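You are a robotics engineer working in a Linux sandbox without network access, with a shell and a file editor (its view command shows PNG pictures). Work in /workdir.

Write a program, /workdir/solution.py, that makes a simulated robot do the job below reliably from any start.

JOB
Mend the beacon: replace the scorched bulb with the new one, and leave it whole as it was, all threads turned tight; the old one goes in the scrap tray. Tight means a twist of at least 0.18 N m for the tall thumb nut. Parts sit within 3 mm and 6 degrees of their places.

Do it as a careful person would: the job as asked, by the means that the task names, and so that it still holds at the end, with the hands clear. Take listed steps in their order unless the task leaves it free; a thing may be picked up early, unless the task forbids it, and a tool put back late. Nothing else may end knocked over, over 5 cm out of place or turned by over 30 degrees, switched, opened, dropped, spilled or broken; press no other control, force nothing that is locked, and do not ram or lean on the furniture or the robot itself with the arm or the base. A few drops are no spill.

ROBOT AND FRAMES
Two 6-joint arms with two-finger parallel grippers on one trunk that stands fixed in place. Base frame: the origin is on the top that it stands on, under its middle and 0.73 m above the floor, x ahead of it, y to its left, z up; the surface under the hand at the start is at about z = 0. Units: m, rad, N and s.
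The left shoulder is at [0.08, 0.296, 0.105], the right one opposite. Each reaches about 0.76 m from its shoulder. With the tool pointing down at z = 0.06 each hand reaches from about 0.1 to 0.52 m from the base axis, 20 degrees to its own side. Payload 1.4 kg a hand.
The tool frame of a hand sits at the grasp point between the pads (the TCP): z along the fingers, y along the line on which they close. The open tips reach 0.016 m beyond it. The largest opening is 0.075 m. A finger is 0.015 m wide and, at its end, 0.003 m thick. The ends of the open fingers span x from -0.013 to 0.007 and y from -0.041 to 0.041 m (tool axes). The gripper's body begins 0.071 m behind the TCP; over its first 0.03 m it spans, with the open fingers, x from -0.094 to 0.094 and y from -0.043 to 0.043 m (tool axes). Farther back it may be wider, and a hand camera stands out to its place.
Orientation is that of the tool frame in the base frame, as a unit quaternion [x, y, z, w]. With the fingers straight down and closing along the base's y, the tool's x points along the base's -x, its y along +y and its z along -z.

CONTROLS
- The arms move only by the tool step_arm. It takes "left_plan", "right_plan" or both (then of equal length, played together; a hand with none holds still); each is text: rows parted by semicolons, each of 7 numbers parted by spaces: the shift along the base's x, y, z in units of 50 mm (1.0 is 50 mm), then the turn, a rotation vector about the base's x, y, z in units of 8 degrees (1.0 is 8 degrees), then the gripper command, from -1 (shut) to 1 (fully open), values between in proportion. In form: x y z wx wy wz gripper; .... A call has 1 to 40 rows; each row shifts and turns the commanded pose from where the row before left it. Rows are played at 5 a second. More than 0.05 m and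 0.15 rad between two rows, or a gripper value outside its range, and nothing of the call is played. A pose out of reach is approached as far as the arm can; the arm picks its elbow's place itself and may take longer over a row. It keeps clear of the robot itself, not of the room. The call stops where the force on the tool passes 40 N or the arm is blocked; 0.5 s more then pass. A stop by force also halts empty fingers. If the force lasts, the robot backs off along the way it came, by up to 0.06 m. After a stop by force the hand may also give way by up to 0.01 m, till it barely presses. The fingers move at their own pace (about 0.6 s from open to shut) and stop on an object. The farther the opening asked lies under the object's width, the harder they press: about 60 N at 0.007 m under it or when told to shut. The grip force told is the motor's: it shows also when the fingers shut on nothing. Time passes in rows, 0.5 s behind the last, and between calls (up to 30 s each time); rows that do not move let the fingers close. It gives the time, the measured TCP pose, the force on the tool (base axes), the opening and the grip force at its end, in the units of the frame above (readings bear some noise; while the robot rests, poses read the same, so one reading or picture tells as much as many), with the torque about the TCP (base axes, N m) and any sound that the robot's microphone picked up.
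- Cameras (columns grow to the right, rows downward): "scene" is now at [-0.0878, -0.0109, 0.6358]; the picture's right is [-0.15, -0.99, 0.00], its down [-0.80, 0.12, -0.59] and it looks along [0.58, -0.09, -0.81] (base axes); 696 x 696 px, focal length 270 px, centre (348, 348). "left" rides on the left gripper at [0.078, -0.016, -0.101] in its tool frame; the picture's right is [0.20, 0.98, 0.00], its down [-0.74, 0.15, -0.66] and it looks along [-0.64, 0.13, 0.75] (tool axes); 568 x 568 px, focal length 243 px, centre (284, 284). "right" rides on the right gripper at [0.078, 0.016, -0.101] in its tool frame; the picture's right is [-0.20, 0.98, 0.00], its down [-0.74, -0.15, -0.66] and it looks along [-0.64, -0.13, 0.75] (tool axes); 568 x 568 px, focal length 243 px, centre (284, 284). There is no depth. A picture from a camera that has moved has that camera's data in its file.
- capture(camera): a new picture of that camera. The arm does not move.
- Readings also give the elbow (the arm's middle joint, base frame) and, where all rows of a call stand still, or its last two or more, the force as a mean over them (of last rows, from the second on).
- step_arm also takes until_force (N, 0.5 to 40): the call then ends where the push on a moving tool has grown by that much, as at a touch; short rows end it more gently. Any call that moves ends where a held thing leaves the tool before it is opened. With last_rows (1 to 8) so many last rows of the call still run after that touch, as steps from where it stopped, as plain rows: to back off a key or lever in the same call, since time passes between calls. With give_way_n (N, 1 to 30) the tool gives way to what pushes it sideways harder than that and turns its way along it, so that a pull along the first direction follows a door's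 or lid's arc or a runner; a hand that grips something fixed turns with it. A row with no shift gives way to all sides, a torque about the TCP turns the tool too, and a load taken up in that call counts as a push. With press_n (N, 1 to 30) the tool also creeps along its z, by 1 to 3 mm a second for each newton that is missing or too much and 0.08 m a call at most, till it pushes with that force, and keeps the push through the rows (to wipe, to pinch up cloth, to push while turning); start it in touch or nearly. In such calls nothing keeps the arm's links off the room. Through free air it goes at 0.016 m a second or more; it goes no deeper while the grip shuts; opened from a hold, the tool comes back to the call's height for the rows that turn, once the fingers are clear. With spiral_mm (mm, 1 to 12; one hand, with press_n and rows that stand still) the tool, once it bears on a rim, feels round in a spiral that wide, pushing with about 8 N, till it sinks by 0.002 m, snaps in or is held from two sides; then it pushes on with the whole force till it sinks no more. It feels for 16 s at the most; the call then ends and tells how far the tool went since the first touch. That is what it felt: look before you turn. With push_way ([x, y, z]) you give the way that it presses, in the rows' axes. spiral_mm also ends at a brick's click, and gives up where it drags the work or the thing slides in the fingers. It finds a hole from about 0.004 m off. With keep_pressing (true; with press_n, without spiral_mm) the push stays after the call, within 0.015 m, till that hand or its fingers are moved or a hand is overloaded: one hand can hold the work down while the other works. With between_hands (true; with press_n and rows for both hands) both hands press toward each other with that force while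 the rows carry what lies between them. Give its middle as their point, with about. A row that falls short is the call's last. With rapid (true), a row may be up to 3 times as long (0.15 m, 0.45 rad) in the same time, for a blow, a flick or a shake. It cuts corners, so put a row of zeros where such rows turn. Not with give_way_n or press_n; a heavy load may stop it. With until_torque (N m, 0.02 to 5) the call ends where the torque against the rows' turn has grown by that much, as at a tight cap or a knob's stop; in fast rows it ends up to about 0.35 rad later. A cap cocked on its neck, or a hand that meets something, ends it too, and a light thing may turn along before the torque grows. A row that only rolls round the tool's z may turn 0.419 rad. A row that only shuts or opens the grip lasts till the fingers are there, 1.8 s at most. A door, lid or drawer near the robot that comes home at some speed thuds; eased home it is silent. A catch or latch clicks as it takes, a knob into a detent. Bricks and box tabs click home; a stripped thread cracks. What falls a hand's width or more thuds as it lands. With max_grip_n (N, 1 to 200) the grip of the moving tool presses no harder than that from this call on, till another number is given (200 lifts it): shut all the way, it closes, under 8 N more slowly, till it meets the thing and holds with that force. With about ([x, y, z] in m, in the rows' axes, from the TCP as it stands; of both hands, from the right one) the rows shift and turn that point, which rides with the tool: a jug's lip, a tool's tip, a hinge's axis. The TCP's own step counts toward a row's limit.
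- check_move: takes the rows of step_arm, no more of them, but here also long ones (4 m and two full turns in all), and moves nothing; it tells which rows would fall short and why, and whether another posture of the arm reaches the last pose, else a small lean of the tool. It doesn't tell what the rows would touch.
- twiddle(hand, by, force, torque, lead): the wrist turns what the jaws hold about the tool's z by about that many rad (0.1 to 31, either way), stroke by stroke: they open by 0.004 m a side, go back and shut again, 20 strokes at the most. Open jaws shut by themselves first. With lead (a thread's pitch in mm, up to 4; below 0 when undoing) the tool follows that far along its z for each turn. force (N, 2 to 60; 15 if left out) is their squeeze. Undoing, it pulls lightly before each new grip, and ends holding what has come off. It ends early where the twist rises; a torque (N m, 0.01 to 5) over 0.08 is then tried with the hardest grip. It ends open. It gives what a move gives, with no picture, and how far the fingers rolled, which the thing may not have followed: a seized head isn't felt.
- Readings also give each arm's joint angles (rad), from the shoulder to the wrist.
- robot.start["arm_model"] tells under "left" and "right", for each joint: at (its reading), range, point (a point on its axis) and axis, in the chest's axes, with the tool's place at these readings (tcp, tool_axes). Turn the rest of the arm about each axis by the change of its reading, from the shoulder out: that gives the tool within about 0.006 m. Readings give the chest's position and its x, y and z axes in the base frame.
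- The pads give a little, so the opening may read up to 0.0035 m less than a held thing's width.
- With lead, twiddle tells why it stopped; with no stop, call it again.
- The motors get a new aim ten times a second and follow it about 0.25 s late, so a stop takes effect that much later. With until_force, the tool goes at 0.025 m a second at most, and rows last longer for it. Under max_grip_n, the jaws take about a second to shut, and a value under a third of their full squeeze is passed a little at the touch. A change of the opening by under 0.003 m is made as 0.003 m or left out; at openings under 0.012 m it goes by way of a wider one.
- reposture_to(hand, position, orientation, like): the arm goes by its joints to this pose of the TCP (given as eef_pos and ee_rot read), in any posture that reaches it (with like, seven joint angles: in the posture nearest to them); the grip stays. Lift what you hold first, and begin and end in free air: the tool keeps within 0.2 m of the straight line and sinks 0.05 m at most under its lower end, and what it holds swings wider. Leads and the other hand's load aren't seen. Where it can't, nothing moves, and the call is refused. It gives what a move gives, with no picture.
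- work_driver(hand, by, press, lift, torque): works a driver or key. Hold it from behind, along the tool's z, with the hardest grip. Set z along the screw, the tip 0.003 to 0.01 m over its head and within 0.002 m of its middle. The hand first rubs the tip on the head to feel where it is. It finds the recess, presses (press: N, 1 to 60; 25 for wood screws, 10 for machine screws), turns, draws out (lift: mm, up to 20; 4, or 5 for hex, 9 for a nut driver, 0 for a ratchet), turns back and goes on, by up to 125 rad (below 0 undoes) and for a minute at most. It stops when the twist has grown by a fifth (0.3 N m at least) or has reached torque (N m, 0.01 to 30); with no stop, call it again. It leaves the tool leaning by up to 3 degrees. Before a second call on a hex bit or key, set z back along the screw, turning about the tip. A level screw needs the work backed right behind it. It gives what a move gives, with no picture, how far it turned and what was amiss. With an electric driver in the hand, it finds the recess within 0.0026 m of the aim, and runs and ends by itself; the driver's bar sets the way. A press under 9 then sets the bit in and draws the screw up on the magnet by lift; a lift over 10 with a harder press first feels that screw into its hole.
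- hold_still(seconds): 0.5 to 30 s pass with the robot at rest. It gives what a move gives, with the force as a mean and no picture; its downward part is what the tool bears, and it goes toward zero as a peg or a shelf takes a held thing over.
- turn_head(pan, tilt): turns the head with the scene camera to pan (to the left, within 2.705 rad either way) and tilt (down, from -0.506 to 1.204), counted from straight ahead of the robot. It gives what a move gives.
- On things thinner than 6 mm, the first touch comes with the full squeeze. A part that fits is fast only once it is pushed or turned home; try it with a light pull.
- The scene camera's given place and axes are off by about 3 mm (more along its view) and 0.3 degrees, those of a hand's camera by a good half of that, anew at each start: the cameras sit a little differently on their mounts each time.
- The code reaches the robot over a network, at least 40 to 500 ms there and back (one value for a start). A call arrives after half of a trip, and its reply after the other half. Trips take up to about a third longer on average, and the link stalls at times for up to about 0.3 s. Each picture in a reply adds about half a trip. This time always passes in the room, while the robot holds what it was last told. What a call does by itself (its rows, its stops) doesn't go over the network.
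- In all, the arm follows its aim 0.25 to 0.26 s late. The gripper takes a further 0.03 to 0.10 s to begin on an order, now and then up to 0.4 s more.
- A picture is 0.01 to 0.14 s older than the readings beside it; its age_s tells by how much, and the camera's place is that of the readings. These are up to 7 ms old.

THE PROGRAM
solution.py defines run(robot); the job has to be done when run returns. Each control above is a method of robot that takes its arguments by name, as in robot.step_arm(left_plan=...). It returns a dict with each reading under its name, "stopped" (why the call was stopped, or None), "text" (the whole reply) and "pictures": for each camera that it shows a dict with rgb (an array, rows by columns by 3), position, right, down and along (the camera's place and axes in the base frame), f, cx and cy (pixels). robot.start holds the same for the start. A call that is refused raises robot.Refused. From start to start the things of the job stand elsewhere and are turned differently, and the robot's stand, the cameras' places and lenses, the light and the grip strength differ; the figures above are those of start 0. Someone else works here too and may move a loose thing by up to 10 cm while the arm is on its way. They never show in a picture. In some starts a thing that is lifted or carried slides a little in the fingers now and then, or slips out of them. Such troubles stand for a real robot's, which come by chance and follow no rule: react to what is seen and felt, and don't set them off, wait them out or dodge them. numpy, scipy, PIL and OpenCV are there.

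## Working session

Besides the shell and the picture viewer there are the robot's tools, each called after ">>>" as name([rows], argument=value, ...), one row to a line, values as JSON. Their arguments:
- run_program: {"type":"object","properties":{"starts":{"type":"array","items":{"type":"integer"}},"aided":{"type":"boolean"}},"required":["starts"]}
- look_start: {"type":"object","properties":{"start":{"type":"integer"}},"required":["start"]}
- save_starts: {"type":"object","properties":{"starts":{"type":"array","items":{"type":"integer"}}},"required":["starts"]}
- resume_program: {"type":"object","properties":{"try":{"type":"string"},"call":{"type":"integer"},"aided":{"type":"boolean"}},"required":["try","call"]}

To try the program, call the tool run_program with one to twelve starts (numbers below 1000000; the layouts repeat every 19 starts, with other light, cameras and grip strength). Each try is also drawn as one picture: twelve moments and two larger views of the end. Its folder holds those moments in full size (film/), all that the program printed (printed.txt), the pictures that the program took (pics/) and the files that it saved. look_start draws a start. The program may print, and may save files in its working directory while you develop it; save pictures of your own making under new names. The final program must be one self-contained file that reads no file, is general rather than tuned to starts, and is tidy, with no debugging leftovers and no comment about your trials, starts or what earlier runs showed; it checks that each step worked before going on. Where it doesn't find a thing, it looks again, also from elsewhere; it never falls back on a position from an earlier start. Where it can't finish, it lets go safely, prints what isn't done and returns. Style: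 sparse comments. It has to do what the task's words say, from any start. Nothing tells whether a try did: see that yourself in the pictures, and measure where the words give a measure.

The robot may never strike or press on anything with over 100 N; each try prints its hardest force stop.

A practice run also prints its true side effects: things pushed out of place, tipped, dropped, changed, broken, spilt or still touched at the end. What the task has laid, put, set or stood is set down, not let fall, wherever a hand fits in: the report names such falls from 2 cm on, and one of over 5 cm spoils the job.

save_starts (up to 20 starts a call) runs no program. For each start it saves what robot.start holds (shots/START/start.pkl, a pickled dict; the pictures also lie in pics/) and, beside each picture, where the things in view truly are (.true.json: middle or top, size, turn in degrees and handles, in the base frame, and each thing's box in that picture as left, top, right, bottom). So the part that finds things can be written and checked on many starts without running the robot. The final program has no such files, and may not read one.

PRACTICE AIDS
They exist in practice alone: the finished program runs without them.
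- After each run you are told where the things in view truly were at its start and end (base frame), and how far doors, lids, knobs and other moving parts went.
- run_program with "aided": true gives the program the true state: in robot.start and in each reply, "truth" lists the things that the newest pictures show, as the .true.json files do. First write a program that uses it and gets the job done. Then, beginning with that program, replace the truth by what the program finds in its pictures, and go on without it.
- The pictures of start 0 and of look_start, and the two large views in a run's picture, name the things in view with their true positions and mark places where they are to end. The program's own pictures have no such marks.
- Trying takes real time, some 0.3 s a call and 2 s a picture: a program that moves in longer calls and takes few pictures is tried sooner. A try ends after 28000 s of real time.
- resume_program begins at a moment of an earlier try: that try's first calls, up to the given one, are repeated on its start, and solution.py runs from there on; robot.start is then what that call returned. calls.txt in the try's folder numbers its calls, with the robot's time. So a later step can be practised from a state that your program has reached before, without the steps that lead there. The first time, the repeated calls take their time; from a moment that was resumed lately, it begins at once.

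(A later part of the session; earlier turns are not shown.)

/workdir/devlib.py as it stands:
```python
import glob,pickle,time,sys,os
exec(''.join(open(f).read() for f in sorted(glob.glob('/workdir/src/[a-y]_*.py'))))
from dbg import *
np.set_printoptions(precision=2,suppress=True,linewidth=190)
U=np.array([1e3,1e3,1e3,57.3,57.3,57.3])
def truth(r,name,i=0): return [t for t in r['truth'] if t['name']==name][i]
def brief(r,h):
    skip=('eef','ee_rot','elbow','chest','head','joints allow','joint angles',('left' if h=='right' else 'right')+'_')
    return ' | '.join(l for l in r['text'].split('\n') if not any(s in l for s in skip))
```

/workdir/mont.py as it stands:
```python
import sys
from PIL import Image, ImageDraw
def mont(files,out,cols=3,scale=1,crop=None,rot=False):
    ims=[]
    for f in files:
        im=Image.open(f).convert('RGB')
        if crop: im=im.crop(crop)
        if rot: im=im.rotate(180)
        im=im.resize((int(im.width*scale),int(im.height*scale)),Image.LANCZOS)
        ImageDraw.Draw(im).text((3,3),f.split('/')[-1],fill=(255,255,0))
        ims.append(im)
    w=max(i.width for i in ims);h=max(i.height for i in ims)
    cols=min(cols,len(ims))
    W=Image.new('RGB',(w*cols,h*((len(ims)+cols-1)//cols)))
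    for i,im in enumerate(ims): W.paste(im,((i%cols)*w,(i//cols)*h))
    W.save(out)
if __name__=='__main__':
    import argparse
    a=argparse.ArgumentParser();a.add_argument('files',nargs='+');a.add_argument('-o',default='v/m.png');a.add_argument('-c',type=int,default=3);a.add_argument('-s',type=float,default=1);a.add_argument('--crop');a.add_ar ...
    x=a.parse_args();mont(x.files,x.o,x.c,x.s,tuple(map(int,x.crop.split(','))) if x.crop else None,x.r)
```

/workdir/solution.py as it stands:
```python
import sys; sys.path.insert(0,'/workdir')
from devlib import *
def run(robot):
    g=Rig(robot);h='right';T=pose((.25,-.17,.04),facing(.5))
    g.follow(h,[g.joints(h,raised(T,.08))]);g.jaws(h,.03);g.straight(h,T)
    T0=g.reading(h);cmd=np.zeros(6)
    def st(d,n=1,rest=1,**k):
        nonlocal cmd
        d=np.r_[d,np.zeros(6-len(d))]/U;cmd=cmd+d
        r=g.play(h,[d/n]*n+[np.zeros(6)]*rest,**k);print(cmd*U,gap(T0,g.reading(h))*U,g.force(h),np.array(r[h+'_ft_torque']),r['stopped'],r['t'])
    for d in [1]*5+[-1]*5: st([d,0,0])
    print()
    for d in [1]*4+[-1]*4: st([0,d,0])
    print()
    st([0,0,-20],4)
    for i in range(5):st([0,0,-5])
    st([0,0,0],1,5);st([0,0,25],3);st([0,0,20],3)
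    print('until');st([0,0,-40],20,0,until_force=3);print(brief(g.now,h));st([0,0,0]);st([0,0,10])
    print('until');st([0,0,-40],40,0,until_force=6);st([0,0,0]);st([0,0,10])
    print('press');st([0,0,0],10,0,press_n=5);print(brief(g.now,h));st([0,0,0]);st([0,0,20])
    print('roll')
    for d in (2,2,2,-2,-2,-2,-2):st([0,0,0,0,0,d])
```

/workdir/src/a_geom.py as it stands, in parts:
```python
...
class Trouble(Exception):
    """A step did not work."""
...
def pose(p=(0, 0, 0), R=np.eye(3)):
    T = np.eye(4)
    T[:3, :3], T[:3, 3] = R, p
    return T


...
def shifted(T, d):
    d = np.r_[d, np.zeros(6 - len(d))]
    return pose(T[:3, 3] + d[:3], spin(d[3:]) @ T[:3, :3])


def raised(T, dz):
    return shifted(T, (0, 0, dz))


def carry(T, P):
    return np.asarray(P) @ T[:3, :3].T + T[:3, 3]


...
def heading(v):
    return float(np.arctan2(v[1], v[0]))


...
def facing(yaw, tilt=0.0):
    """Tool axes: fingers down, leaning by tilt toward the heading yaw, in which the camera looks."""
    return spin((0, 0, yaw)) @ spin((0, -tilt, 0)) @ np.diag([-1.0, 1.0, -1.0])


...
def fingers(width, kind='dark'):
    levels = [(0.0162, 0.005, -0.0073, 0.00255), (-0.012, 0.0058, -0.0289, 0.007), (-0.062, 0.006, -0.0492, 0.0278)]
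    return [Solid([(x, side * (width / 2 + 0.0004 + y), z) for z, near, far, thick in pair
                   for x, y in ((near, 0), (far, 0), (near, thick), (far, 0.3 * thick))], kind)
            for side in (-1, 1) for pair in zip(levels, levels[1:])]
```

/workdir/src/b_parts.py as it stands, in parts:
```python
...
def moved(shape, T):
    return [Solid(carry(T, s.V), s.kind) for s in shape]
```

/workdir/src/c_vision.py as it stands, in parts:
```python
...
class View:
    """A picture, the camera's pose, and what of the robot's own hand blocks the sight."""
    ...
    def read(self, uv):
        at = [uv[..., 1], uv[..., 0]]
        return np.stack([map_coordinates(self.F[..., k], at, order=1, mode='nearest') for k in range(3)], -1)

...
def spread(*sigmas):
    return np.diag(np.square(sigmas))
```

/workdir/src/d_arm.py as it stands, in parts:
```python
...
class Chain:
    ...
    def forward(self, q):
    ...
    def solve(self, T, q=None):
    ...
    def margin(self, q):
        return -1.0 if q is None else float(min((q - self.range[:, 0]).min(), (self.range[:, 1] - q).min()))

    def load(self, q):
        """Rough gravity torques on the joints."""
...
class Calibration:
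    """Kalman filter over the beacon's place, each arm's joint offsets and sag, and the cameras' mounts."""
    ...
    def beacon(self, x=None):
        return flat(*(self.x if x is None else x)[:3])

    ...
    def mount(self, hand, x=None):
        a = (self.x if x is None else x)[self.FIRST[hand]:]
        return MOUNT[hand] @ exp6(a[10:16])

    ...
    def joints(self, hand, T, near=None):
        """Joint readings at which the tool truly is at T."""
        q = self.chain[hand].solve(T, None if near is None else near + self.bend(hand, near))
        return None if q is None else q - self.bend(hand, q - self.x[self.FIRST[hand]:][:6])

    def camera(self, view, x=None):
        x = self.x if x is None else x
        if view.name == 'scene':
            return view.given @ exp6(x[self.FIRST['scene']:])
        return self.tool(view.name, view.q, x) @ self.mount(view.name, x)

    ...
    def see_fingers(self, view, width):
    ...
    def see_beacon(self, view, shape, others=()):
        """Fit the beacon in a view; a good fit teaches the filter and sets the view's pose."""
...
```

```bash
cd /workdir; sed -n 1,19p runs/006_start8/printed.txt | cut -c1-160; ls runs runs/005* | head -40; cat runs/005*/calls.txt | cut -c1-200 | tail -15; python -c "
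import json;print(json.dumps(json.load(open('shots/2/pics/000_scene.true.json')))[:3000])"
```

```text
[1. 0. 0. 0. 0. 0.] [ 0.5  -0.2  -0.8  -0.14  0.08 -0.  ] [-0.7 -0.3  0.6] [ 0.03  0.06 -0.07] None 6.5
[2. 0. 0. 0. 0. 0.] [ 0.5  -0.2  -0.8  -0.14  0.08 -0.  ] [-1.1 -0.6  0.6] [ 0.01  0.03 -0.01] None 7.6
[3. 0. 0. 0. 0. 0.] [ 0.5  -0.4  -1.7  -0.28  0.17 -0.  ] [ 0.2 -0.3  0. ] [-0.01  0.03 -0.05] None 8.6
[4. 0. 0. 0. 0. 0.] [ 1.5  -0.5  -1.4  -0.28  0.17  0.11] [-3.4 -0.9 -1.4] [ 0.02  0.   -0.04] None 9.6
[5. 0. 0. 0. 0. 0.] [ 2.7  -0.1  -1.5  -0.28  0.17  0.11] [-2.3 -0.3  0.1] [ 0.03  0.02 -0.04] None 10.7
[4. 0. 0. 0. 0. 0.] [ 2.6   0.1  -1.5  -0.28  0.17  0.22] [-1.7 -0.4 -0.6] [ 0.04  0.01 -0.01] None 11.7
[3. 0. 0. 0. 0. 0.] [ 2.4   0.4  -1.5  -0.28  0.16  0.36] [0.1 1.4 0.3] [ 0.02  0.03 -0.02] None 12.7
[2. 0. 0. 0. 0. 0.] [ 2.3   0.2  -1.9  -0.28  0.17  0.22] [ 0.3  0.3 -0.7] [ 0.04  0.02 -0.02] None 13.8
[1. 0. 0. 0. 0. 0.] [ 1.4   0.   -1.9  -0.28  0.16  0.36] [0.6 0.4 0.9] [0.06 0.   0.02] None 14.8
[0. 0. 0. 0. 0. 0.] [ 1.1  -0.6  -1.7  -0.28  0.17  0.22] [-2.5 -0.7  0. ] [-0.02  0.05 -0.03] None 15.8

[0. 1. 0. 0. 0. 0.] [-0.2   0.5  -1.9  -0.28  0.16  0.36] [ 1.2 -0.7  1. ] [0.   0.04 0.03] None 16.9
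[0. 2. 0. 0. 0. 0.] [-0.1   0.4  -1.9  -0.28  0.16  0.36] [ 0.7 -0.3 -0.5] [-0.02  0.    0.01] None 17.9
[0. 3. 0. 0. 0. 0.] [-0.3   1.6  -2.   -0.25  0.05  0.36] [ 0.7 -0.9  0.2] [ 0.01 -0.01  0.06] None 18.9
[0. 4. 0. 0. 0. 0.] [-0.9   2.7  -1.9  -0.28  0.16  0.36] [-0.4 -1.9 -0.6] [ 0.04 -0.02  0.01] None 20.0
[0. 3. 0. 0. 0. 0.] [-0.7   2.5  -1.9  -0.28  0.17  0.22] [ 0.8 -0.4  0.6] [0.   0.01 0.02] None 21.0
[0. 2. 0. 0. 0. 0.] [-0.7   2.3  -2.   -0.28  0.17  0.11] [-0.8  0.1  0.3] [-0.02  0.01  0.01] None 22.0
[0. 1. 0. 0. 0. 0.] [-0.5   1.9  -2.1  -0.28  0.17  0.11] [ 0.7 -0.1  0.1] [0.01 0.03 0.02] None 23.1
[0. 0. 0. 0. 0. 0.] [-0.1   1.5  -1.9  -0.28  0.17  0.11] [1.2 1.7 0.4] [ 0.02  0.01 -0.03] None 24.1
runs:
002_start2
003_start2
004_start11
004_start5
005_start2
006_start8

runs/005_start2:
calls.txt
film
film.png
pics
printed.txt
solution.py
14 22.2 s step_arm
15 22.4 s capture
16 23.8 s step_arm
17 25.0 s step_arm
18 26.7 s step_arm
19 26.9 s capture
20 28.4 s step_arm
21 29.6 s step_arm
22 30.9 s step_arm
23 32.3 s step_arm
24 33.6 s step_arm
25 35.6 s step_arm
26 35.8 s capture
27 107.6 s twiddle
28 107.9 s capture
{"time_s": 0.0, "things": [{"name": "red lens", "centre": [0.24, 0.01, 0.055], "size": [0.058, 0.058, 0.054], "yaw": -90.0, "tilt": 0, "foot_top_z": [0.028, 0.082], "box": [315, 359, 339, 389]}, {"name": "wire guard", "centre": [0.24, 0.01, 0.067], "size": [0.148, 0.062, 0.071], "yaw": -90.0, "tilt": 0, "foot_top_z": [0.032, 0.103], "box": [293, 357, 363, 393]}, {"name": "new bulb", "centre": [0.161, -0.125, 0.01], "size": [0.02, 0.02, 0.04], "yaw": -11.0, "tilt": 90, "foot_top_z": [0.0, 0.02], "box": [390, 403, 400, 424]}, {"name": "tall thumb nut", "centre": [0.24, 0.074, 0.049], "size": [0.026, 0.026, 0.028], "yaw": -90.0, "tilt": 0, "foot_top_z":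 [0.035, 0.063], "box": [290, 369, 303, 384]}, {"name": "tall thumb nut", "centre": [0.24, -0.054, 0.049], "size": [0.026, 0.026, 0.028], "yaw": -90.0, "tilt": 0, "foot_top_z": [0.035, 0.063], "box": [351, 365, 364, 380]}, {"name": "scrap tray inside", "top": [0.35, -0.19, 0.004], "size": [0.108, 0.078], "yaw": -90.0}, {"name": "standby battery", "centre": [0.34, 0.405, 0.029], "size": [0.024, 0.097, 0.057], "yaw": -90.0, "tilt": 0, "foot_top_z": [0.0, 0.057], "box": [137, 330, 170, 378]}, {"name": "scrap tray", "centre": [0.35, -0.19, 0.013], "size": [0.12, 0.09, 0.026], "yaw": -90.0, "tilt": 0, "foot_top_z": [0.0, 0.026], "box": [382, 319, 438, 357]}, {"name": "standby battery", "centre": [0.34, 0.465, 0.029], "size": [0.024, 0.097, 0.057], "yaw": -90.0, "tilt": 0, "foot_top_z": [0.0, 0.057], "box": [129, 332, 145, 365]}, {"name": "red clamp bar", "centre": [0.225, 0.425, 0.005], "size": [0.123, 0.018, 0.01], "yaw": -90.0, "tilt": 0, "foot_top_z": [0.0, 0.01], "box": [153, 398, 167, 408]}, {"name": "clear fuse cover", "centre": [0.135, 0.43, 0.015], "size": [0.084, 0.038, 0.031], "yaw": -90.0, "tilt": 0, "foot_top_z": [0.0, 0.031], "box": [86, 434, 116, 459]}, {"name": "leaflet", "centre": [0.516, -0.007, 0.133], "size": [0.42, 0.193, 0.265], "yaw": -89.0, "tilt": 0, "foot_top_z": [0.0, 0.265], "box": [224, 186, 420, 328]}, {"name": "brass thumb nut", "centre": [0.135, 0.53, 0.009], "size": [0.026, 0.026, 0.018], "yaw": 90.0, "tilt": 0, "foot_top_z": [0.0, 0.018], "box": [55, 442, 75, 458]}, {"name": "brass thumb nut", "centre": [0.135, 0.59, 0.009], "size": [0.026, 0.026, 0.018], "yaw": 90.0, "tilt": 0, "foot_top_z": [0.0, 0.018], "box": [23, 444, 43, 460]}, {"name": "leaflet", "centre": [0.529, 0.7, 0.133], "size": [0.42, 0.193, 0.265], "yaw": -90.0, "tilt": 0, "foot_top_z":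 [0.0, 0.265], "box": [0, 198, 149, 338]}]}
```

```bash
cd /workdir; cat > src/e_rig.py <<'EOF'
class Rig:
    """The robot, moved and read in true poses."""

    def __init__(self, robot):
        self.robot, self.now = robot, dict(robot.start)
        self.cal = Calibration(robot.start)
        self.chain = self.cal.chain
        self.grip = {h: 1.0 for h in HANDS}
        self.aim = {h: self.q(h) for h in HANDS}
        self.lead = {h: np.zeros(6) for h in HANDS}

    def call(self, name, **args):
        reply = getattr(self.robot, name)(**args)
        self.now.update(reply)
        return reply

    def reading(self, hand):
        return pose(self.now[hand + '_eef_pos'], Rotation.from_quat(self.now[hand + '_ee_rot']).as_matrix())

    def q(self, hand):
        told = np.array(self.now[hand + '_joint angles'])[[0, 1, 3, 4, 5, 6]]
        q = self.chain[hand].solve(self.reading(hand), told)
        return told if q is None or np.abs(q - told).max() > 0.03 else q

    def tool(self, hand):
        return self.cal.tool(hand, self.q(hand))

    def width(self, hand):
        return self.now[hand + '_gripper_width']

    def force(self, hand):
        return np.array(self.now[hand + '_contact_force'])

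    def look(self, name):
        view = View(self.call('capture', camera=name)['pictures'][name])
        view.name = name
        if name != 'scene':
            view.q, view.last_row = self.q(name), 372
            view.own = [(s, inv(self.cal.mount(name))) for s in fingers(self.width(name))]
        view.T = self.cal.camera(view)
        return view

    def rows(self, hand, qs, speed=0.025, start=None):
        """Cut a way through joint readings into rows: (commanded joints, gripper command)."""
        chain, rows = self.chain[hand], []
        q0 = self.aim[hand] if start is None else start
        for q1 in qs:
            q1 = q1 + self.lead[hand]
            d = gap(chain.forward(q0)[0], chain.forward(q1)[0])
            n = 1 + int(max(norm(d[:3]) / speed, norm(d[3:]) / 0.135, np.abs(q1 - q0).max() / 0.16))
            rows += [(q0 + (q1 - q0) * k / n, self.grip[hand]) for k in range(1, n + 1)]
            q0 = q1
        return rows

    def play(self, hand, rows, **options):
        chain = self.chain[hand]
        for i in range(0, len(rows), 40):
            part = rows[i:i + 40]
            poses = [chain.forward(q)[0] for q in [self.aim[hand]] + [q for q, _ in part]]
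            plan = ['%.4f %.4f %.4f %.4f %.4f %.4f %.4f' % (*gap(A, B) / ROW_UNITS, grip)
                    for A, B, (_, grip) in zip(poses, poses[1:], part)]
            reply = self.call('step_arm', **{hand + '_plan': ';'.join(plan)}, **options)
            self.aim[hand], self.grip[hand] = part[-1]
            if reply['stopped']:
                self.aim[hand] = self.q(hand) + self.lead[hand]
                break
        return reply

    def follow(self, hand, qs, speed=0.025, rest=1, **options):
        rows = self.rows(hand, qs, speed)
        return self.play(hand, rows + rows[-1:] * rest, **options)

    def line(self, hand, T, q=None):
        """Joint readings along the straight line to T, or None if it leaves the arm's reach."""
        q = self.aim[hand] - self.lead[hand] if q is None else q
        start = self.cal.tool(hand, q)
        d, qs = gap(start, T), []
        n = 1 + int(max(norm(d[:3]) / 0.02, norm(d[3:]) / 0.13))
        for k in range(1, n + 1):
            q = self.cal.joints(hand, shifted(start, d * k / n), q)
            if self.chain[hand].margin(q) < 0:
                return None
            qs.append(q)
        return qs

    def straight(self, hand, T, **options):
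        qs = self.line(hand, T)
        if qs is None:
            raise Trouble('the %s hand cannot reach %s' % (hand, np.round(T[:3, 3], 3)))
        return self.follow(hand, qs, **options)

    def settle(self, hand, T, back=(0, 0, 0.008), tolerance=0.0005, tries=4):
        """Come to T from the same side again and again, leading each joint by what friction holds it back."""
        goal = self.cal.joints(hand, T, self.q(hand))
        before = self.cal.joints(hand, shifted(T, back), goal)
        if goal is None or before is None:
            raise Trouble('the %s hand cannot reach %s' % (hand, np.round(T[:3, 3], 3)))
        run_up = np.where(before > goal, 1, -1) * np.maximum(np.abs(before - goal), RUN_UP)
        for _ in range(tries):
            self.follow(hand, [goal + run_up, goal + run_up, goal + run_up / 2, goal])
            miss = gap(self.tool(hand), T)
            if norm(miss[:3]) < tolerance and norm(miss[3:]) < 16 * tolerance:
                break
            self.lead[hand] = self.lead[hand] + goal - self.q(hand)
        else:
            self.lead[hand] = self.aim[hand] - goal
        return miss

    def jaws(self, hand, width, force=None):
        grip = float(np.clip(2 * width / FULL - 1, -1, 1))
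        self.play(hand, [(self.aim[hand], grip)] * 2, **({} if force is None else {'max_grip_n': force}))
        return self.width(hand)


EOF
python - <<'EOF'
s=open('/workdir/src/e_rig.py').read()
s='''ROW_UNITS = np.r_[[0.05] * 3, [np.radians(8)] * 3]
RUN_UP = np.radians([0.6, 0.6, 0.6, 1.2, 1.2, 2.0])


'''+s
open('/workdir/src/e_rig.py','w').write(s)
EOF
cat runs/005_start2/solution.py; cat runs/005_start2/printed.txt | cut -c1-250
```

```text
import sys; sys.path.insert(0,'/workdir')
from devlib import *
def run(robot):
    g=Rig(robot);cal=g.cal;t=truth(robot.start,'red lens');cal.x[:3]=*t['centre'][:2],np.radians(t['yaw']);cal.P[:3,:3]=spread(.001,.001,.002)
    nuts={1:moved(NUT,pose((STUD,0,.035))),-1:moved(NUT,pose((-STUD,0,.035)))}
    shape=BASE+nuts[1]+nuts[-1]+moved(GUARD,pose((0,0,.032)))+moved(LENS[:1],pose((0,0,.028)))
    h='right';B=cal.beacon();c=B[:3,3];yaw=heading(c[:2]-g.chain[h].foot)
    def see():
        v=g.look(h);f=cal.see_beacon(v,shape);e=gap(g.tool(h),v.T@inv(cal.mount(h)));print('see',f.ok,f.count,round(f.share,2),e*U);return v
    def go(T,**k):
        r=g.straight(h,T,**k);print('go err',gap(T,g.tool(h))*U,g.force(h),r['stopped']);return r
    g.follow(h,[g.joints(h,pose((.25,-.25,.15),facing(0,.1)))])
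    for dz,roll in((0,0),(0,.8),(0,-.8),(0,0)):
        g.follow(h,[g.joints(h,pose(c+(-.02,-.03,.135),facing(yaw+roll,.1)))])
        if roll==0:cal.see_fingers(g.look(h),.075)
        see()
    N=carry(B,(STUD,0,.057));yaw=heading(N[:2]-g.chain[h].foot)
    g.jaws(h,.04)
    T=pose(N,facing(yaw))
    go(raised(T,.07));go(raised(T,.03));see();go(raised(T,.03));go(raised(T,.03));go(T,speed=.01);see();go(T);go(T)
    for i in range(3):
        r=g.play(h,[np.zeros(6)]*3);print('rest',gap(T,g.tool(h))*U,g.force(h))
    print(g.jaws(h,0,20),g.now[h+'_gripper_force'],gap(T,g.tool(h))*U);see()
    pickle.dump((cal.x,cal.P),open('/workdir/cal2.pkl','wb'))
    for i in range(5):
        r=g.call('twiddle',hand=h,by=-12.56,force=25,torque=.5,lead=-1.0);print(brief(r,h));print(gap(T,g.tool(h))*U,g.q(h));see()
        print([x['centre'] for x in g.now['truth'] if x['name']=='tall thumb nut'],[x['yaw'] for x in g.now['truth'] if x['name']=='tall thumb nut'])
        if g.width(h)<.028:break
see True 269 0.83 [ 0.38 -0.06  0.09 -0.03 -0.05  0.01]
see True 396 0.88 [ 0.72 -0.3   0.02 -0.06 -0.14  0.05]
see True 321 0.76 [-1.1   0.87  0.04  0.1   0.25  0.13]
see True 292 0.82 [ 0.56 -0.16  0.15  0.02 -0.05 -0.15]
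go err [-0.38  2.75  1.1   0.65 -0.48  0.48] [-0.1  0.7  0.3] None
go err [ 0.42 -2.29  1.09 -0.28  0.74  0.17] [-0.3  0.8  1.9] None
see True 224 0.72 [-0.25  0.31  0.51  0.08 -0.01  0.08]
go err [-0.01 -0.37 -0.79 -0.03  0.21 -0.27] [0.8 0.3 0.8] None
go err [-0.19  0.73 -1.1  -0.04 -0.05 -0.06] [ 0.1  0.4 -0.6] None
go err [ 0.2  -0.18 17.22  0.87 -0.64  0.09] [ 3.2  1.9 11.7] None
see True 219 0.67 [ 0.66 -0.59  0.92 -0.01 -0.08 -0.13]
go err [-0.27 -1.72 13.29  1.3   0.08 -0.06] [ 0.7 -4.5 16.5] None
go err [-0.26 -1.53 12.81  1.09 -0.02 -0.05] [ 0.9 -8.5 22.2] None
rest [-0.26 -1.63 12.81  1.09 -0.02 -0.05] [-0.3 -8.3 22.2]
rest [-0.26 -1.63 12.81  1.09 -0.02 -0.05] [ 0.3 -8.2 21.6]
rest [-0.16 -1.63 12.81  1.09 -0.02 -0.05] [ 0.2 -9.2 22. ]
0.0252 16.2 [-2.12 -0.41  3.76  0.02  0.61 -1.69]
see True 171 0.64 [ 0.78 -0.41  1.6   0.24 -0.1  -0.43]
t: 107.6 | right_contact_force: [1.0, 0.9, 0.4] | right_mean force: [0.58, 1.4, 0.47] | right_ft_torque: [0.02, 0.02, 0.01] | right_gripper_width: 0.0 | right_gripper_force: 0.0 | fingers rolled: -0.89 | strokes: 2 | stopped: the grip shut on nothing
[ 3.18 -4.46 28.52 -1.54  1.88 94.47] [ 1.08  0.15  1.83  1.17  1.58 -1.44]
see True 201 0.66 [ 1.17 -0.06 -0.12 -0.04 -0.22  0.25]
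[[0.24, 0.074, 0.049], [0.24, -0.054, 0.049]] [-90.0, -38.0]
```

```bash
cd /workdir; mkdir -p state; cat >> devlib.py <<'EOF'
class Counting:
    def __init__(s,robot,n=0): s.r,s.n,s.start,s.Refused=robot,n,robot.start,robot.Refused
    def __getattr__(s,k):
        def f(**a):
            s.n+=1
            return getattr(s.r,k)(**a)
        return f
def mark(g,name,**extra):
    r,g.robot=g.robot,None
    now=g.now;g.now={k:v for k,v in now.items() if k!='pictures'}
    pickle.dump((g,r.n,extra),open('/workdir/state/%s.pkl'%name,'wb'));g.robot=r;g.now=now
    print('MARK',name,'call',r.n,os.path.basename(os.getcwd()))
def unmark(robot,name):
    g,n,extra=pickle.load(open('/workdir/state/%s.pkl'%name,'rb'));g.robot=Counting(robot,n);return g,extra
def things(g,*names):
    return [(t['name'],t.get('centre'),t.get('yaw'),t.get('tilt')) for t in g.now.get('truth',[]) if any(n in t['name'] for n in names)]
EOF
cat > solution.py <<'EOF'
import sys; sys.path.insert(0,'/workdir')
from devlib import *
def run(robot):
    g=Rig(Counting(robot));cal=g.cal;t=truth(robot.start,'red lens');cal.x[:3]=*t['centre'][:2],np.radians(t['yaw']);cal.P[:3,:3]=spread(.001,.001,.002)
    nuts={1:moved(NUT,pose((STUD,0,.035))),-1:moved(NUT,pose((-STUD,0,.035)))}
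    shape=BASE+nuts[1]+nuts[-1]+moved(GUARD,pose((0,0,.032)))+moved(LENS[:1],pose((0,0,.028)))
    B=cal.beacon();c=B[:3,3]
    def see(h):
        v=g.look(h);f=cal.see_beacon(v,shape);e=gap(g.tool(h),v.T@inv(cal.mount(h)));print('see',f.ok,f.count,round(f.share,2),e*U);return v
    for h,s in (('left',1),('right',-1)):
        yaw=heading(c[:2]-g.chain[h].foot)
        home=pose((.25,.25*s,.15),facing(0,.1))
        g.follow(h,[cal.joints(h,home)])
        for dz,roll in((0,0),(0,.8),(0,-.8),(0,0)):
            g.follow(h,[cal.joints(h,pose(c+(-.02,.03*s,.135),facing(yaw+roll,.1)))])
            if roll==0:cal.see_fingers(g.look(h),.075)
            see(h)
        if h=='left':g.follow(h,[cal.joints(h,home)])
    N=carry(B,(STUD,0,.067))
    g.jaws(h,.036)
    a0,a1=np.radians([-65,15])
    g.straight(h,pose(N+(0,0,.06),facing(a0)));see(h)
    g.straight(h,pose(N+(0,0,.02),facing(a1)));see(h)
    g.straight(h,pose(N+(0,0,.02),facing(a0)));see(h)
    print(g.settle(h,pose(N,facing(a0)))*U,g.lead[h]*57.3);see(h)
    mark(g,'a')
    z=0
    for i in range(8):
        w=g.jaws(h,0,30);print('grip',w,g.now[h+'_gripper_force'],gap(pose(N,facing(a0)),g.tool(h))*U,g.force(h),g.now[h+'_ft_torque'])
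        for a in np.linspace(a0,a1,5 if i==0 else 2)[1:]:
            T=pose(N+(0,0,z),facing(a));r=g.straight(h,T);print('  turn',g.width(h),gap(T,g.tool(h))*U,g.force(h),g.now[h+'_ft_torque'],r['stopped'],r['t'])
        g.jaws(h,.036);g.straight(h,pose(N+(0,0,z),facing(a0)))
        g.look(h);print(things(g,'tall'))
    mark(g,'b')
EOF
```

```text
(no output)
```

>>> run_program(starts=[2], aided=true)

```text
start 2: the program ran to its end; ended at 138 s after 78 calls; force stops 0; side effects: none; picture: runs/007_start2/film.png
truly, at the start (base frame, m): red lens middle [0.24, 0.01, 0.055], turned -90.0 degrees; wire guard middle [0.24, 0.01, 0.067], turned -90.0 degrees; new bulb middle [0.161, -0.125, 0.01], turned -11.0 degrees; tall thumb nut middle [0.24, 0.074, 0.049], turned -90.0 degrees; tall thumb nut middle [0.24, -0.054, 0.049], turned -90.0 degrees; scrap tray inside top [0.35, -0.19, 0.004], turned -90.0 degrees; standby battery middle [0.34, 0.405, 0.029], turned -90.0 degrees; scrap tray middle [0.35, -0.19, 0.013], turned -90.0 degrees; standby battery middle [0.34, 0.465, 0.029], turned -90.0 degrees; red clamp bar middle [0.225, 0.425, 0.005], turned -90.0 degrees; clear fuse cover middle [0.135, 0.43, 0.015], turned -90.0 degrees; leaflet middle [0.516, -0.007, 0.133], turned -89.0 degrees; brass thumb nut middle [0.135, 0.53, 0.009], turned 90.0 degrees; brass thumb nut middle [0.135, 0.59, 0.009], turned 90.0 degrees; leaflet middle [0.529, 0.7, 0.133], turned -90.0 degrees
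truly, at the end (base frame, m): red lens middle [0.24, 0.01, 0.055], turned -90.0 degrees; wire guard middle [0.24, 0.01, 0.067], turned -90.0 degrees; new bulb middle [0.161, -0.125, 0.01], turned -11.0 degrees; tall thumb nut middle [0.24, 0.074, 0.049], turned -90.0 degrees; tall thumb nut middle [0.24, -0.054, 0.051], turned -179.0 degrees; scrap tray inside top [0.35, -0.19, 0.004], turned -90.0 degrees; scrap tray middle [0.35, -0.19, 0.013], turned -90.0 degrees; standby battery middle [0.34, 0.405, 0.029], turned -90.0 degrees; red clamp bar middle [0.225, 0.425, 0.005], turned -90.0 degrees; standby battery middle [0.34, 0.465, 0.029], turned -90.0 degrees; leaflet middle [0.516, -0.007, 0.133], turned -89.0 degrees
.8
  turn 0.0249 [-1.12 -0.1   0.46 -0.08  0.35 -0.57] [-0.5 -1.8  0. ] [-0.05, 0.08, -0.06] None 61.5
  turn 0.0249 [-1.04  0.48  0.37  0.05  0.03 -0.78] [-0.8 -2.3  0.7] [0.0, 0.08, -0.08] None 63.1
  turn 0.0249 [-1.34  0.34  0.71  0.18 -0.14 -0.36] [0.9 1.  0.8] [-0.05, 0.09, -0.05] None 64.7
[('tall thumb nut', [0.24, 0.074, 0.049], -90.0, 0), ('tall thumb nut', [0.24, -0.054, 0.049], -10.0, 0)]
grip 0.0249 26.7 [-1.25  0.37 -1.36 -0.31  0.46  0.18] [-1.3 -1.4  0. ] [0.11, 0.04, 0.02]
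  turn 0.0249 [-1.76  0.14 -1.17 -0.1   0.29 -0.7 ] [-0.5 -1.1  0.4] [-0.14, 0.01, -0.04] None 74.3
[('tall thumb nut', [0.24, 0.074, 0.049], -90.0, 0), ('tall thumb nut', [0.24, -0.054, 0.049], 68.0, 0)]
grip 0.0246 25.6 [-0.76  0.18 -0.88 -0.02  0.27  0.12] [0.5 0.  0.4] [-0.15, 0.11, 0.01]
  turn 0.0246 [-1.67  0.04 -0.99  0.27  0.1  -0.82] [ 1.5  0.9 -0.1] [-0.14, 0.05, -0.01] None 84.2
[('tall thumb nut', [0.24, 0.074, 0.049], -90.0, 0), ('tall thumb nut', [0.24, -0.054, 0.049], 147.0, 0)]
grip 0.0252 26.0 [-1.06  0.78 -1.76 -0.18  0.65  0.11] [-0.4 -1.  -0.5] [0.1, -0.06, 0.02]
  turn 0.0252 [-1.94 -0.35 -1.85 -0.23  0.52 -0.36] [-1.4 -2.5  0.8] [0.04, -0.02, -0.11] None 94.1
[('tall thumb nut', [0.24, 0.074, 0.049], -90.0, 0), ('tall thumb nut', [0.24, -0.054, 0.05], -134.0, 0)]
grip 0.0252 25.8 [-1.25  1.37 -1.39 -0.12  0.33  0.18] [-0.3  0.2  0.1] [-0.06, 0.12, 0.05]
  turn 0.0249 [-2.66 -0.25 -1.76  0.02  0.3  -0.7 ] [-1.4 -2.2  0.2] [-0.06, 0.1, 0.01] None 103.9
[('tall thumb nut', [0.24, 0.074, 0.049], -90.0, 0), ('tall thumb nut', [0.24, -0.054, 0.05], -56.0, 0)]
grip 0.0249 26.2 [-0.36  0.58 -1.57 -0.24  0.56  0.02] [3.  2.5 1.5] [0.06, -0.12, -0.08]
  turn 0.0249 [-2.27 -0.36 -1.44 -0.36  0.62 -0.82] [-0.5 -2.9  0.4] [-0.09, 0.0, -0.08] None 113.6
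[('tall thumb nut', [0.24, 0.074, 0.049], -90.0, 0), ('tall thumb nut', [0.24, -0.054, 0.05], 23.0, 0)]
grip 0.0252 25.6 [-1.35  0.78 -1.78 -0.05  0.43  0.12] [0.5 0.6 0.4] [0.03, 0.01, 0.06]
  turn 0.0252 [-1.96 -0.16 -1.77  0.02  0.31 -0.7 ] [-0.7 -0.8  0.1] [-0.12, 0.02, -0.01] None 123.3
[('tall thumb nut', [0.24, 0.074, 0.049], -90.0, 0), ('tall thumb nut', [0.24, -0.054, 0.05], 102.0, 0)]
grip 0.0249 26.8 [-1.15  0.47 -2.26 -0.31  0.46  0.28] [ 0.1 -1.3 -0.1] [0.1, 0.07, 0.03]
  turn 0.0249 [-1.56 -0.16 -2.18  0.05 -0.04 -0.7 ] [-2.  -2.   0.1] [-0.24, 0.08, -0.06] None 133.0
[('tall thumb nut', [0.24, 0.074, 0.049], -90.0, 0), ('tall thumb nut', [0.24, -0.054, 0.051], -179.0, 0)]
MARK b call 78 007_start2
```

```bash
cd /workdir; head -22 runs/007_start2/printed.txt | cut -c1-200; ls runs/007_start2/pics | grep png; python mont.py $(ls runs/007_start2/pics/*right.png | tail -12 | sed -n '1p;2p;3p;4p;8p;12p') -o v/m.png -c 3 -s 1.6 --crop 120,120,440,420 -r
```

```text
see True 283 0.82 [-0.26  0.14  0.05  0.08  0.05  0.01]
see True 317 0.75 [-0.81 -0.3   0.02 -0.02  0.16 -0.08]
see True 367 0.86 [ 0.57  0.53  0.13  0.09 -0.18  0.08]
see True 270 0.76 [-0.58 -0.04  0.01  0.01  0.06 -0.12]
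see True 282 0.83 [ 0.4  -0.02  0.1  -0.04 -0.05  0.  ]
see True 374 0.87 [ 0.51 -0.25  0.07 -0.04 -0.09  0.04]
see True 310 0.74 [-0.89  0.8   0.42  0.12  0.12  0.2 ]
see True 283 0.79 [ 0.02 -0.22  0.09 -0.01  0.01 -0.01]
see True 423 0.75 [-0.33  1.07  1.09  0.33 -0.03  0.17]
see True 411 0.76 [ 0.43  0.48 -0.04  0.15 -0.07 -0.15]
see True 396 0.61 [ 0.76 -0.16  0.36  0.2  -0.03 -0.13]
[-0.13 -0.16 -1.37 -0.01  0.08 -0.15] [ 0.47  0.15 -0.24  0.28 -0.25  0.38]
see True 420 0.63 [ 0.77 -0.18 -0.02  0.08  0.1  -0.22]
MARK a call 35 007_start2
grip 0.0249 31.9 [-0.96  0.07  0.84 -0.12  0.33  0.18] [ 0.9 -1.9  1.1] [0.11, 0.01, 0.05]
  turn 0.0249 [-0.9   0.24  0.68 -0.13  0.04 -0.61] [-1.6 -2.5 -0.2] [-0.07, 0.18, -0.08] None 59.8
  turn 0.0249 [-1.12 -0.1   0.46 -0.08  0.35 -0.57] [-0.5 -1.8  0. ] [-0.05, 0.08, -0.06] None 61.5
  turn 0.0249 [-1.04  0.48  0.37  0.05  0.03 -0.78] [-0.8 -2.3  0.7] [0.0, 0.08, -0.08] None 63.1
  turn 0.0249 [-1.34  0.34  0.71  0.18 -0.14 -0.36] [0.9 1.  0.8] [-0.05, 0.09, -0.05] None 64.7
[('tall thumb nut', [0.24, 0.074, 0.049], -90.0, 0), ('tall thumb nut', [0.24, -0.054, 0.049], -10.0, 0)]
grip 0.0249 26.7 [-1.25  0.37 -1.36 -0.31  0.46  0.18] [-1.3 -1.4  0. ] [0.11, 0.04, 0.02]
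  turn 0.0249 [-1.76  0.14 -1.17 -0.1   0.29 -0.7 ] [-0.5 -1.1  0.4] [-0.14, 0.01, -0.04] None 74.3
000_left.png
000_right.png
000_scene.png
004_left.png
005_left.png
007_left.png
010_left.png
012_left.png
013_left.png
019_right.png
020_right.png
022_right.png
025_right.png
027_right.png
028_right.png
032_right.png
034_right.png
037_right.png
043_right.png
053_right.png
060_right.png
066_right.png
073_right.png
079_right.png
086_right.png
092_right.png
098_right.png
```

View /workdir/v/m.png

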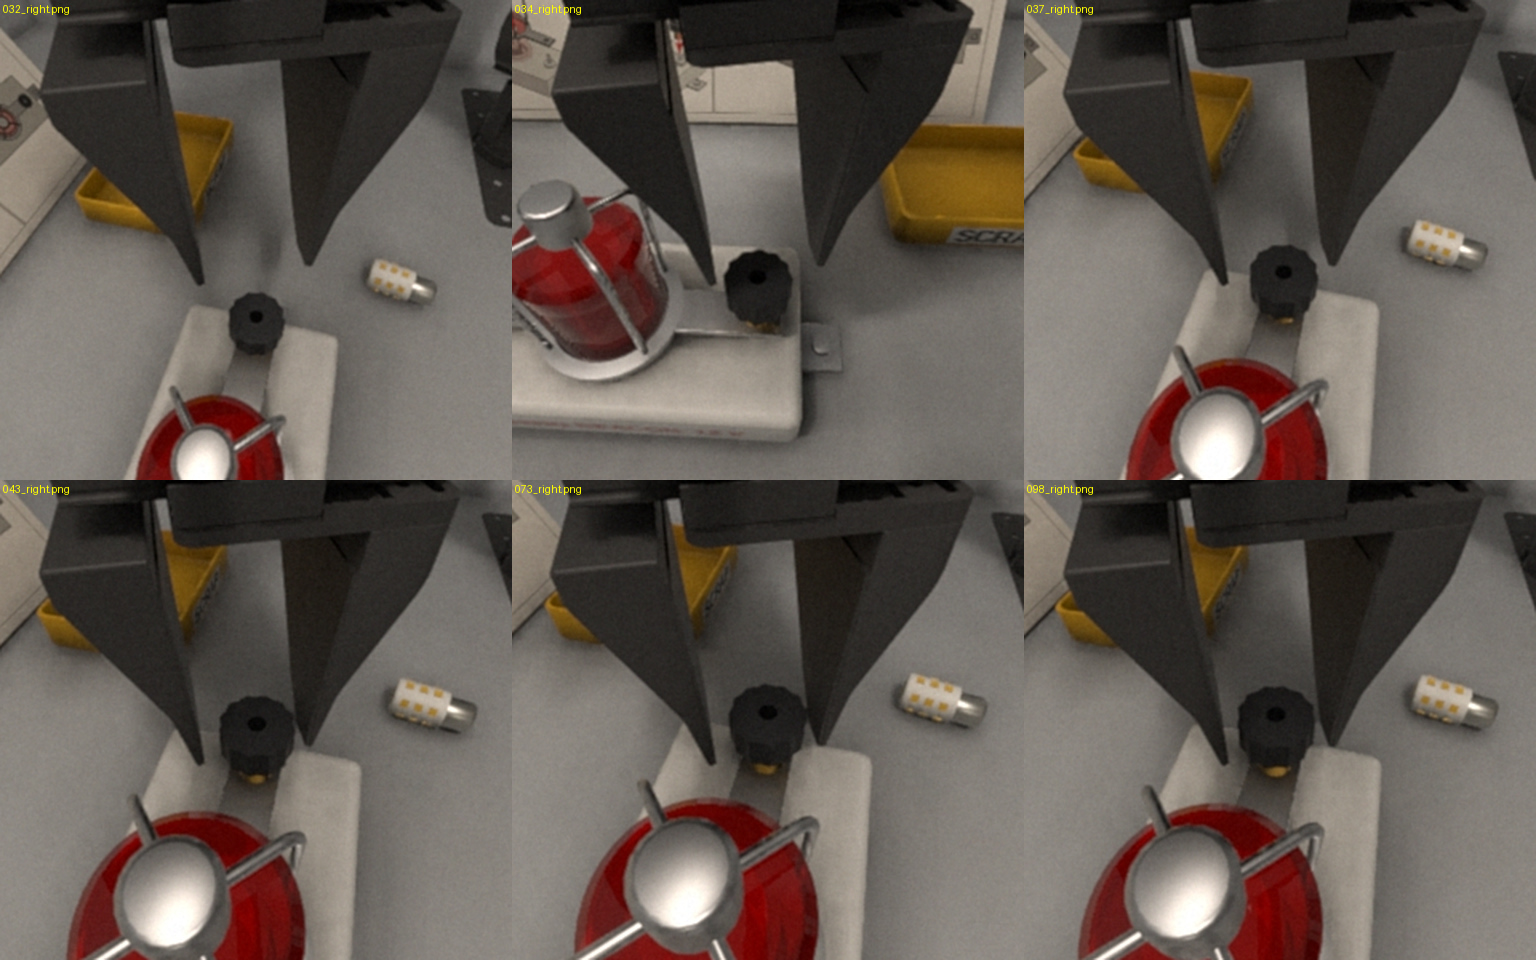

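```bash
cd /workdir; cat > solution.py <<'EOF'
import sys; sys.path.insert(0,'/workdir')
from devlib import *
def run(robot):
    g,_=unmark(robot,'b');cal=g.cal;h='right';B=cal.beacon()
    N=carry(B,(STUD,0,.067))
    a0,a1=np.radians([-65,15])
    z=.0017
    for i in range(50):
        w=g.jaws(h,0,30)
        z+=.00022
        T=pose(N+(0,0,z),facing(a1));r=g.straight(h,T);z0=g.tool(h)[2,3];f0=g.force(h)
        g.straight(h,raised(T,.006));dz=g.tool(h)[2,3]-z0
        g.look('scene');print(i,'%.1f'%(dz*1e3),g.force(h)-f0,g.width(h),[x[1:] for x in things(g,'tall') if x[1][1]<0])
        if dz>.0035:
            g.straight(h,raised(T,.012));dz=g.tool(h)[2,3]-z0;print('more',dz)
            if dz>.008:break
        g.straight(h,T)
        g.jaws(h,.036);g.straight(h,pose(N+(0,0,z),facing(a0)))
    g.straight(h,raised(T,.025));g.look(h);print(things(g,'tall'))
    mark(g,'c')
    g.straight(h,shifted(T,(0.02,-.0,.025)));g.look(h);print(things(g,'tall'))
    g.straight(h,shifted(T,(0.02,-.03,.025)));g.look(h);print(things(g,'tall'))
EOF
```

```text
(no output)
```

>>> resume_program(try="007_start2", call=78, aided=true)

```text
start 2: the program ran to its end; ended at 394 s after 151 calls; force stops 0; side effects: beacon nut2 is still touched; picture: runs/008_start2/film.png
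truly, at the start (base frame, m): red lens middle [0.24, 0.01, 0.055], turned -90.0 degrees; wire guard middle [0.24, 0.01, 0.067], turned -90.0 degrees; new bulb middle [0.161, -0.125, 0.01], turned -11.0 degrees; tall thumb nut middle [0.24, 0.074, 0.049], turned -90.0 degrees; tall thumb nut middle [0.24, -0.054, 0.049], turned -90.0 degrees; scrap tray inside top [0.35, -0.19, 0.004], turned -90.0 degrees; standby battery middle [0.34, 0.405, 0.029], turned -90.0 degrees; scrap tray middle [0.35, -0.19, 0.013], turned -90.0 degrees; standby battery middle [0.34, 0.465, 0.029], turned -90.0 degrees; red clamp bar middle [0.225, 0.425, 0.005], turned -90.0 degrees; clear fuse cover middle [0.135, 0.43, 0.015], turned -90.0 degrees; leaflet middle [0.516, -0.007, 0.133], turned -89.0 degrees; brass thumb nut middle [0.135, 0.53, 0.009], turned 90.0 degrees; brass thumb nut middle [0.135, 0.59, 0.009], turned 90.0 degrees; leaflet middle [0.529, 0.7, 0.133], turned -90.0 degrees
truly, at the end (base frame, m): red lens middle [0.24, 0.01, 0.055], turned -90.0 degrees; wire guard middle [0.24, 0.01, 0.067], turned -90.0 degrees; new bulb middle [0.161, -0.125, 0.01], turned -11.0 degrees; tall thumb nut middle [0.24, 0.074, 0.049], turned -90.0 degrees; tall thumb nut middle [0.258, -0.081, 0.08], turned -31.0 degrees; scrap tray inside top [0.35, -0.19, 0.004], turned -90.0 degrees; scrap tray middle [0.35, -0.19, 0.013], turned -90.0 degrees; standby battery middle [0.34, 0.405, 0.029], turned -90.0 degrees; red clamp bar middle [0.225, 0.425, 0.005], turned -90.0 degrees; leaflet middle [0.516, -0.007, 0.133], turned -89.0 degrees; standby battery middle [0.34, 0.465, 0.029], turned -90.0 degrees
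0 0.3 [-1.  -1.6 -1.9] 0.0252 [([0.24, -0.054, 0.051], -99.0, 0)]
1 0.4 [-1.  -2.2 -3.6] 0.0252 [([0.24, -0.054, 0.051], -21.0, 0)]
2 0.3 [-0.8 -0.7 -4.3] 0.0249 [([0.24, -0.054, 0.051], 59.0, 0)]
3 0.3 [-3.1 -4.2 -4.8] 0.0252 [([0.24, -0.054, 0.051], 138.0, 0)]
4 0.2 [-3.9 -6.9 -5.6] 0.0249 [([0.24, -0.054, 0.052], -143.0, 0)]
5 0.3 [-1.3 -1.9 -3.6] 0.0249 [([0.24, -0.054, 0.052], -63.0, 0)]
6 0.4 [ 0.7  0.8 -3.1] 0.0252 [([0.24, -0.054, 0.052], 17.0, 0)]
7 0.5 [-2.6 -3.1 -7.1] 0.0249 [([0.24, -0.054, 0.052], 95.0, 0)]
8 0.4 [ 0.  -1.9 -4.2] 0.0249 [([0.24, -0.054, 0.053], 176.0, 0)]
9 0.5 [ 3.1  0.2 -5.4] 0.0252 [([0.24, -0.054, 0.053], -106.0, 0)]
10 0.3 [-1.4 -3.8 -3.9] 0.0249 [([0.24, -0.054, 0.053], -28.0, 0)]
11 0.3 [-1.5  1.  -3. ] 0.0249 [([0.24, -0.054, 0.053], 54.0, 0)]
12 0.2 [-1.3 -1.7 -4.2] 0.0252 [([0.24, -0.054, 0.053], 133.0, 0)]
13 0.4 [ 2.   0.5 -4.5] 0.0249 [([0.24, -0.054, 0.054], -149.0, 0)]
14 0.3 [-3.1 -3.3 -5.3] 0.0252 [([0.24, -0.054, 0.054], -69.0, 0)]
15 0.5 [ 2.6 -0.1 -3.2] 0.0252 [([0.24, -0.054, 0.054], 10.0, 0)]
16 0.3 [ 2.6  4.7 -3.9] 0.0249 [([0.24, -0.054, 0.054], 89.0, 0)]
17 0.3 [-1.6 -2.3 -5.3] 0.0252 [([0.24, -0.054, 0.054], 168.0, 0)]
18 0.5 [ 3.   2.3 -2. ] 0.0249 [([0.24, -0.054, 0.055], -113.0, 0)]
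19 3.4 [-3.6 -2.9 -1.5] 0.0249 [([0.24, -0.054, 0.061], -33.0, 1)]
20 3.7 [-2.6 -1.1 -1. ] 0.0246 [([0.241, -0.054, 0.058], -32.0, 0)]
more 0.010329107736101156
[('tall thumb nut', [0.24, 0.074, 0.049], -90.0, 0), ('tall thumb nut', [0.239, -0.053, 0.076], -32.0, 0)]
MARK c call 225 008_start2
[('tall thumb nut', [0.24, 0.074, 0.049], -90.0, 0), ('tall thumb nut', [0.257, -0.051, 0.081], -31.0, 0)]
[('tall thumb nut', [0.24, 0.074, 0.049], -90.0, 0), ('tall thumb nut', [0.258, -0.081, 0.08], -31.0, 0)]
```

```bash
cd /workdir; python mont.py $(ls runs/008_start2/pics/*right.png | tail -3) -o v/m.png -c 3 -s 2.2 --crop 150,130,400,380 -r
```

```text
(no output)
```

View /workdir/v/m.png

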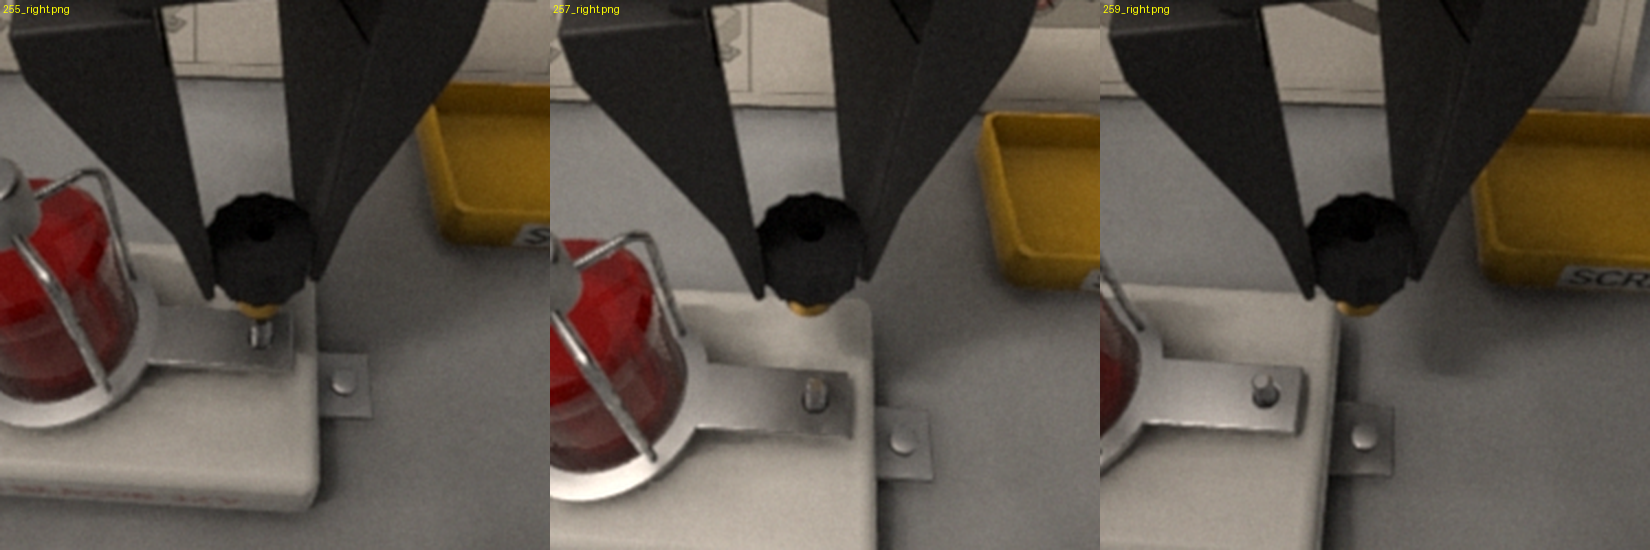

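```bash
cd /workdir; cat > solution.py <<'EOF'
import sys; sys.path.insert(0,'/workdir')
from devlib import *
LOG=[]
def run(robot):
    g,_=unmark(robot,'c');cal=g.cal;h='right';B=cal.beacon();c=B[:3,3]
    def look(h,tag):
        v=g.look(h);LOG.append((tag,v.name,v.rgb,v.T,v.f,v.c,getattr(v,'q',None),g.width(h) if h!='scene' else 0,g.now['truth']));return v
    def go(h,T,**k):
        r=g.straight(h,T,**k);print('  go',gap(T,g.tool(h))*U,g.force(h),r['stopped'])
    def park(h,x,y,z,R):
        T=pose((x,y,z),R);go(h,pose((x,y,g.tool(h)[2,3]),R));go(h,raised(T,.01));go(h,raised(T,-.004),speed=.003);g.jaws(h,g.width(h)+.012);go(h,raised(T,.05));look(h,'parked');print(things(g,'tall','guard','lens','diff','bulb'))
    g.lead[h]*=0
    park(h,.24,-.17,.032,facing(.5))
    go(h,pose((.25,-.25,.13),facing(0,.1)))
    h='left';N=carry(B,(-STUD,0,.066));a0,a1=np.radians([-15,65]);g.jaws(h,.036)
    go(h,pose(N+(0,0,.05),facing(a0)));print(g.settle(h,pose(N,facing(a0)))*U)
    z=0
    for i in range(50):
        w=g.jaws(h,0,30);z+=.00022
        T=pose(N+(0,0,z),facing(a1));r=g.straight(h,T);z0=g.tool(h)[2,3]
        if i>23:
            g.straight(h,raised(T,.009));dz=g.tool(h)[2,3]-z0;print(i,dz)
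            if dz>.004:break
            g.straight(h,T)
        g.jaws(h,.036);g.straight(h,pose(N+(0,0,z),facing(a0)))
    g.lead[h]*=0
    go(h,raised(T,.025));park(h,.24,.17,.031,facing(-.5));go(h,pose((.25,.25,.13),facing(0,.1)))
    mark(g,'d')
    h='right';R=facing(1.2,.3);K=pose(c+(0,0,.1075),R);g.jaws(h,.035)
    go(h,pose((.24,-.12,.15),R));go(h,raised(K,.04));look(h,'over guard');print(g.settle(h,K)*U);look(h,'at guard');print(g.jaws(h,0,30))
    go(h,raised(K,.02),speed=.005);look(h,'guard up');go(h,raised(K,.065),speed=.01);look(h,'guard up');look('scene','guard up');print(things(g,'guard','lens'))
    mark(g,'e')
    pickle.dump(LOG,open('log.pkl','wb'))
EOF
```

```text
(no output)
```

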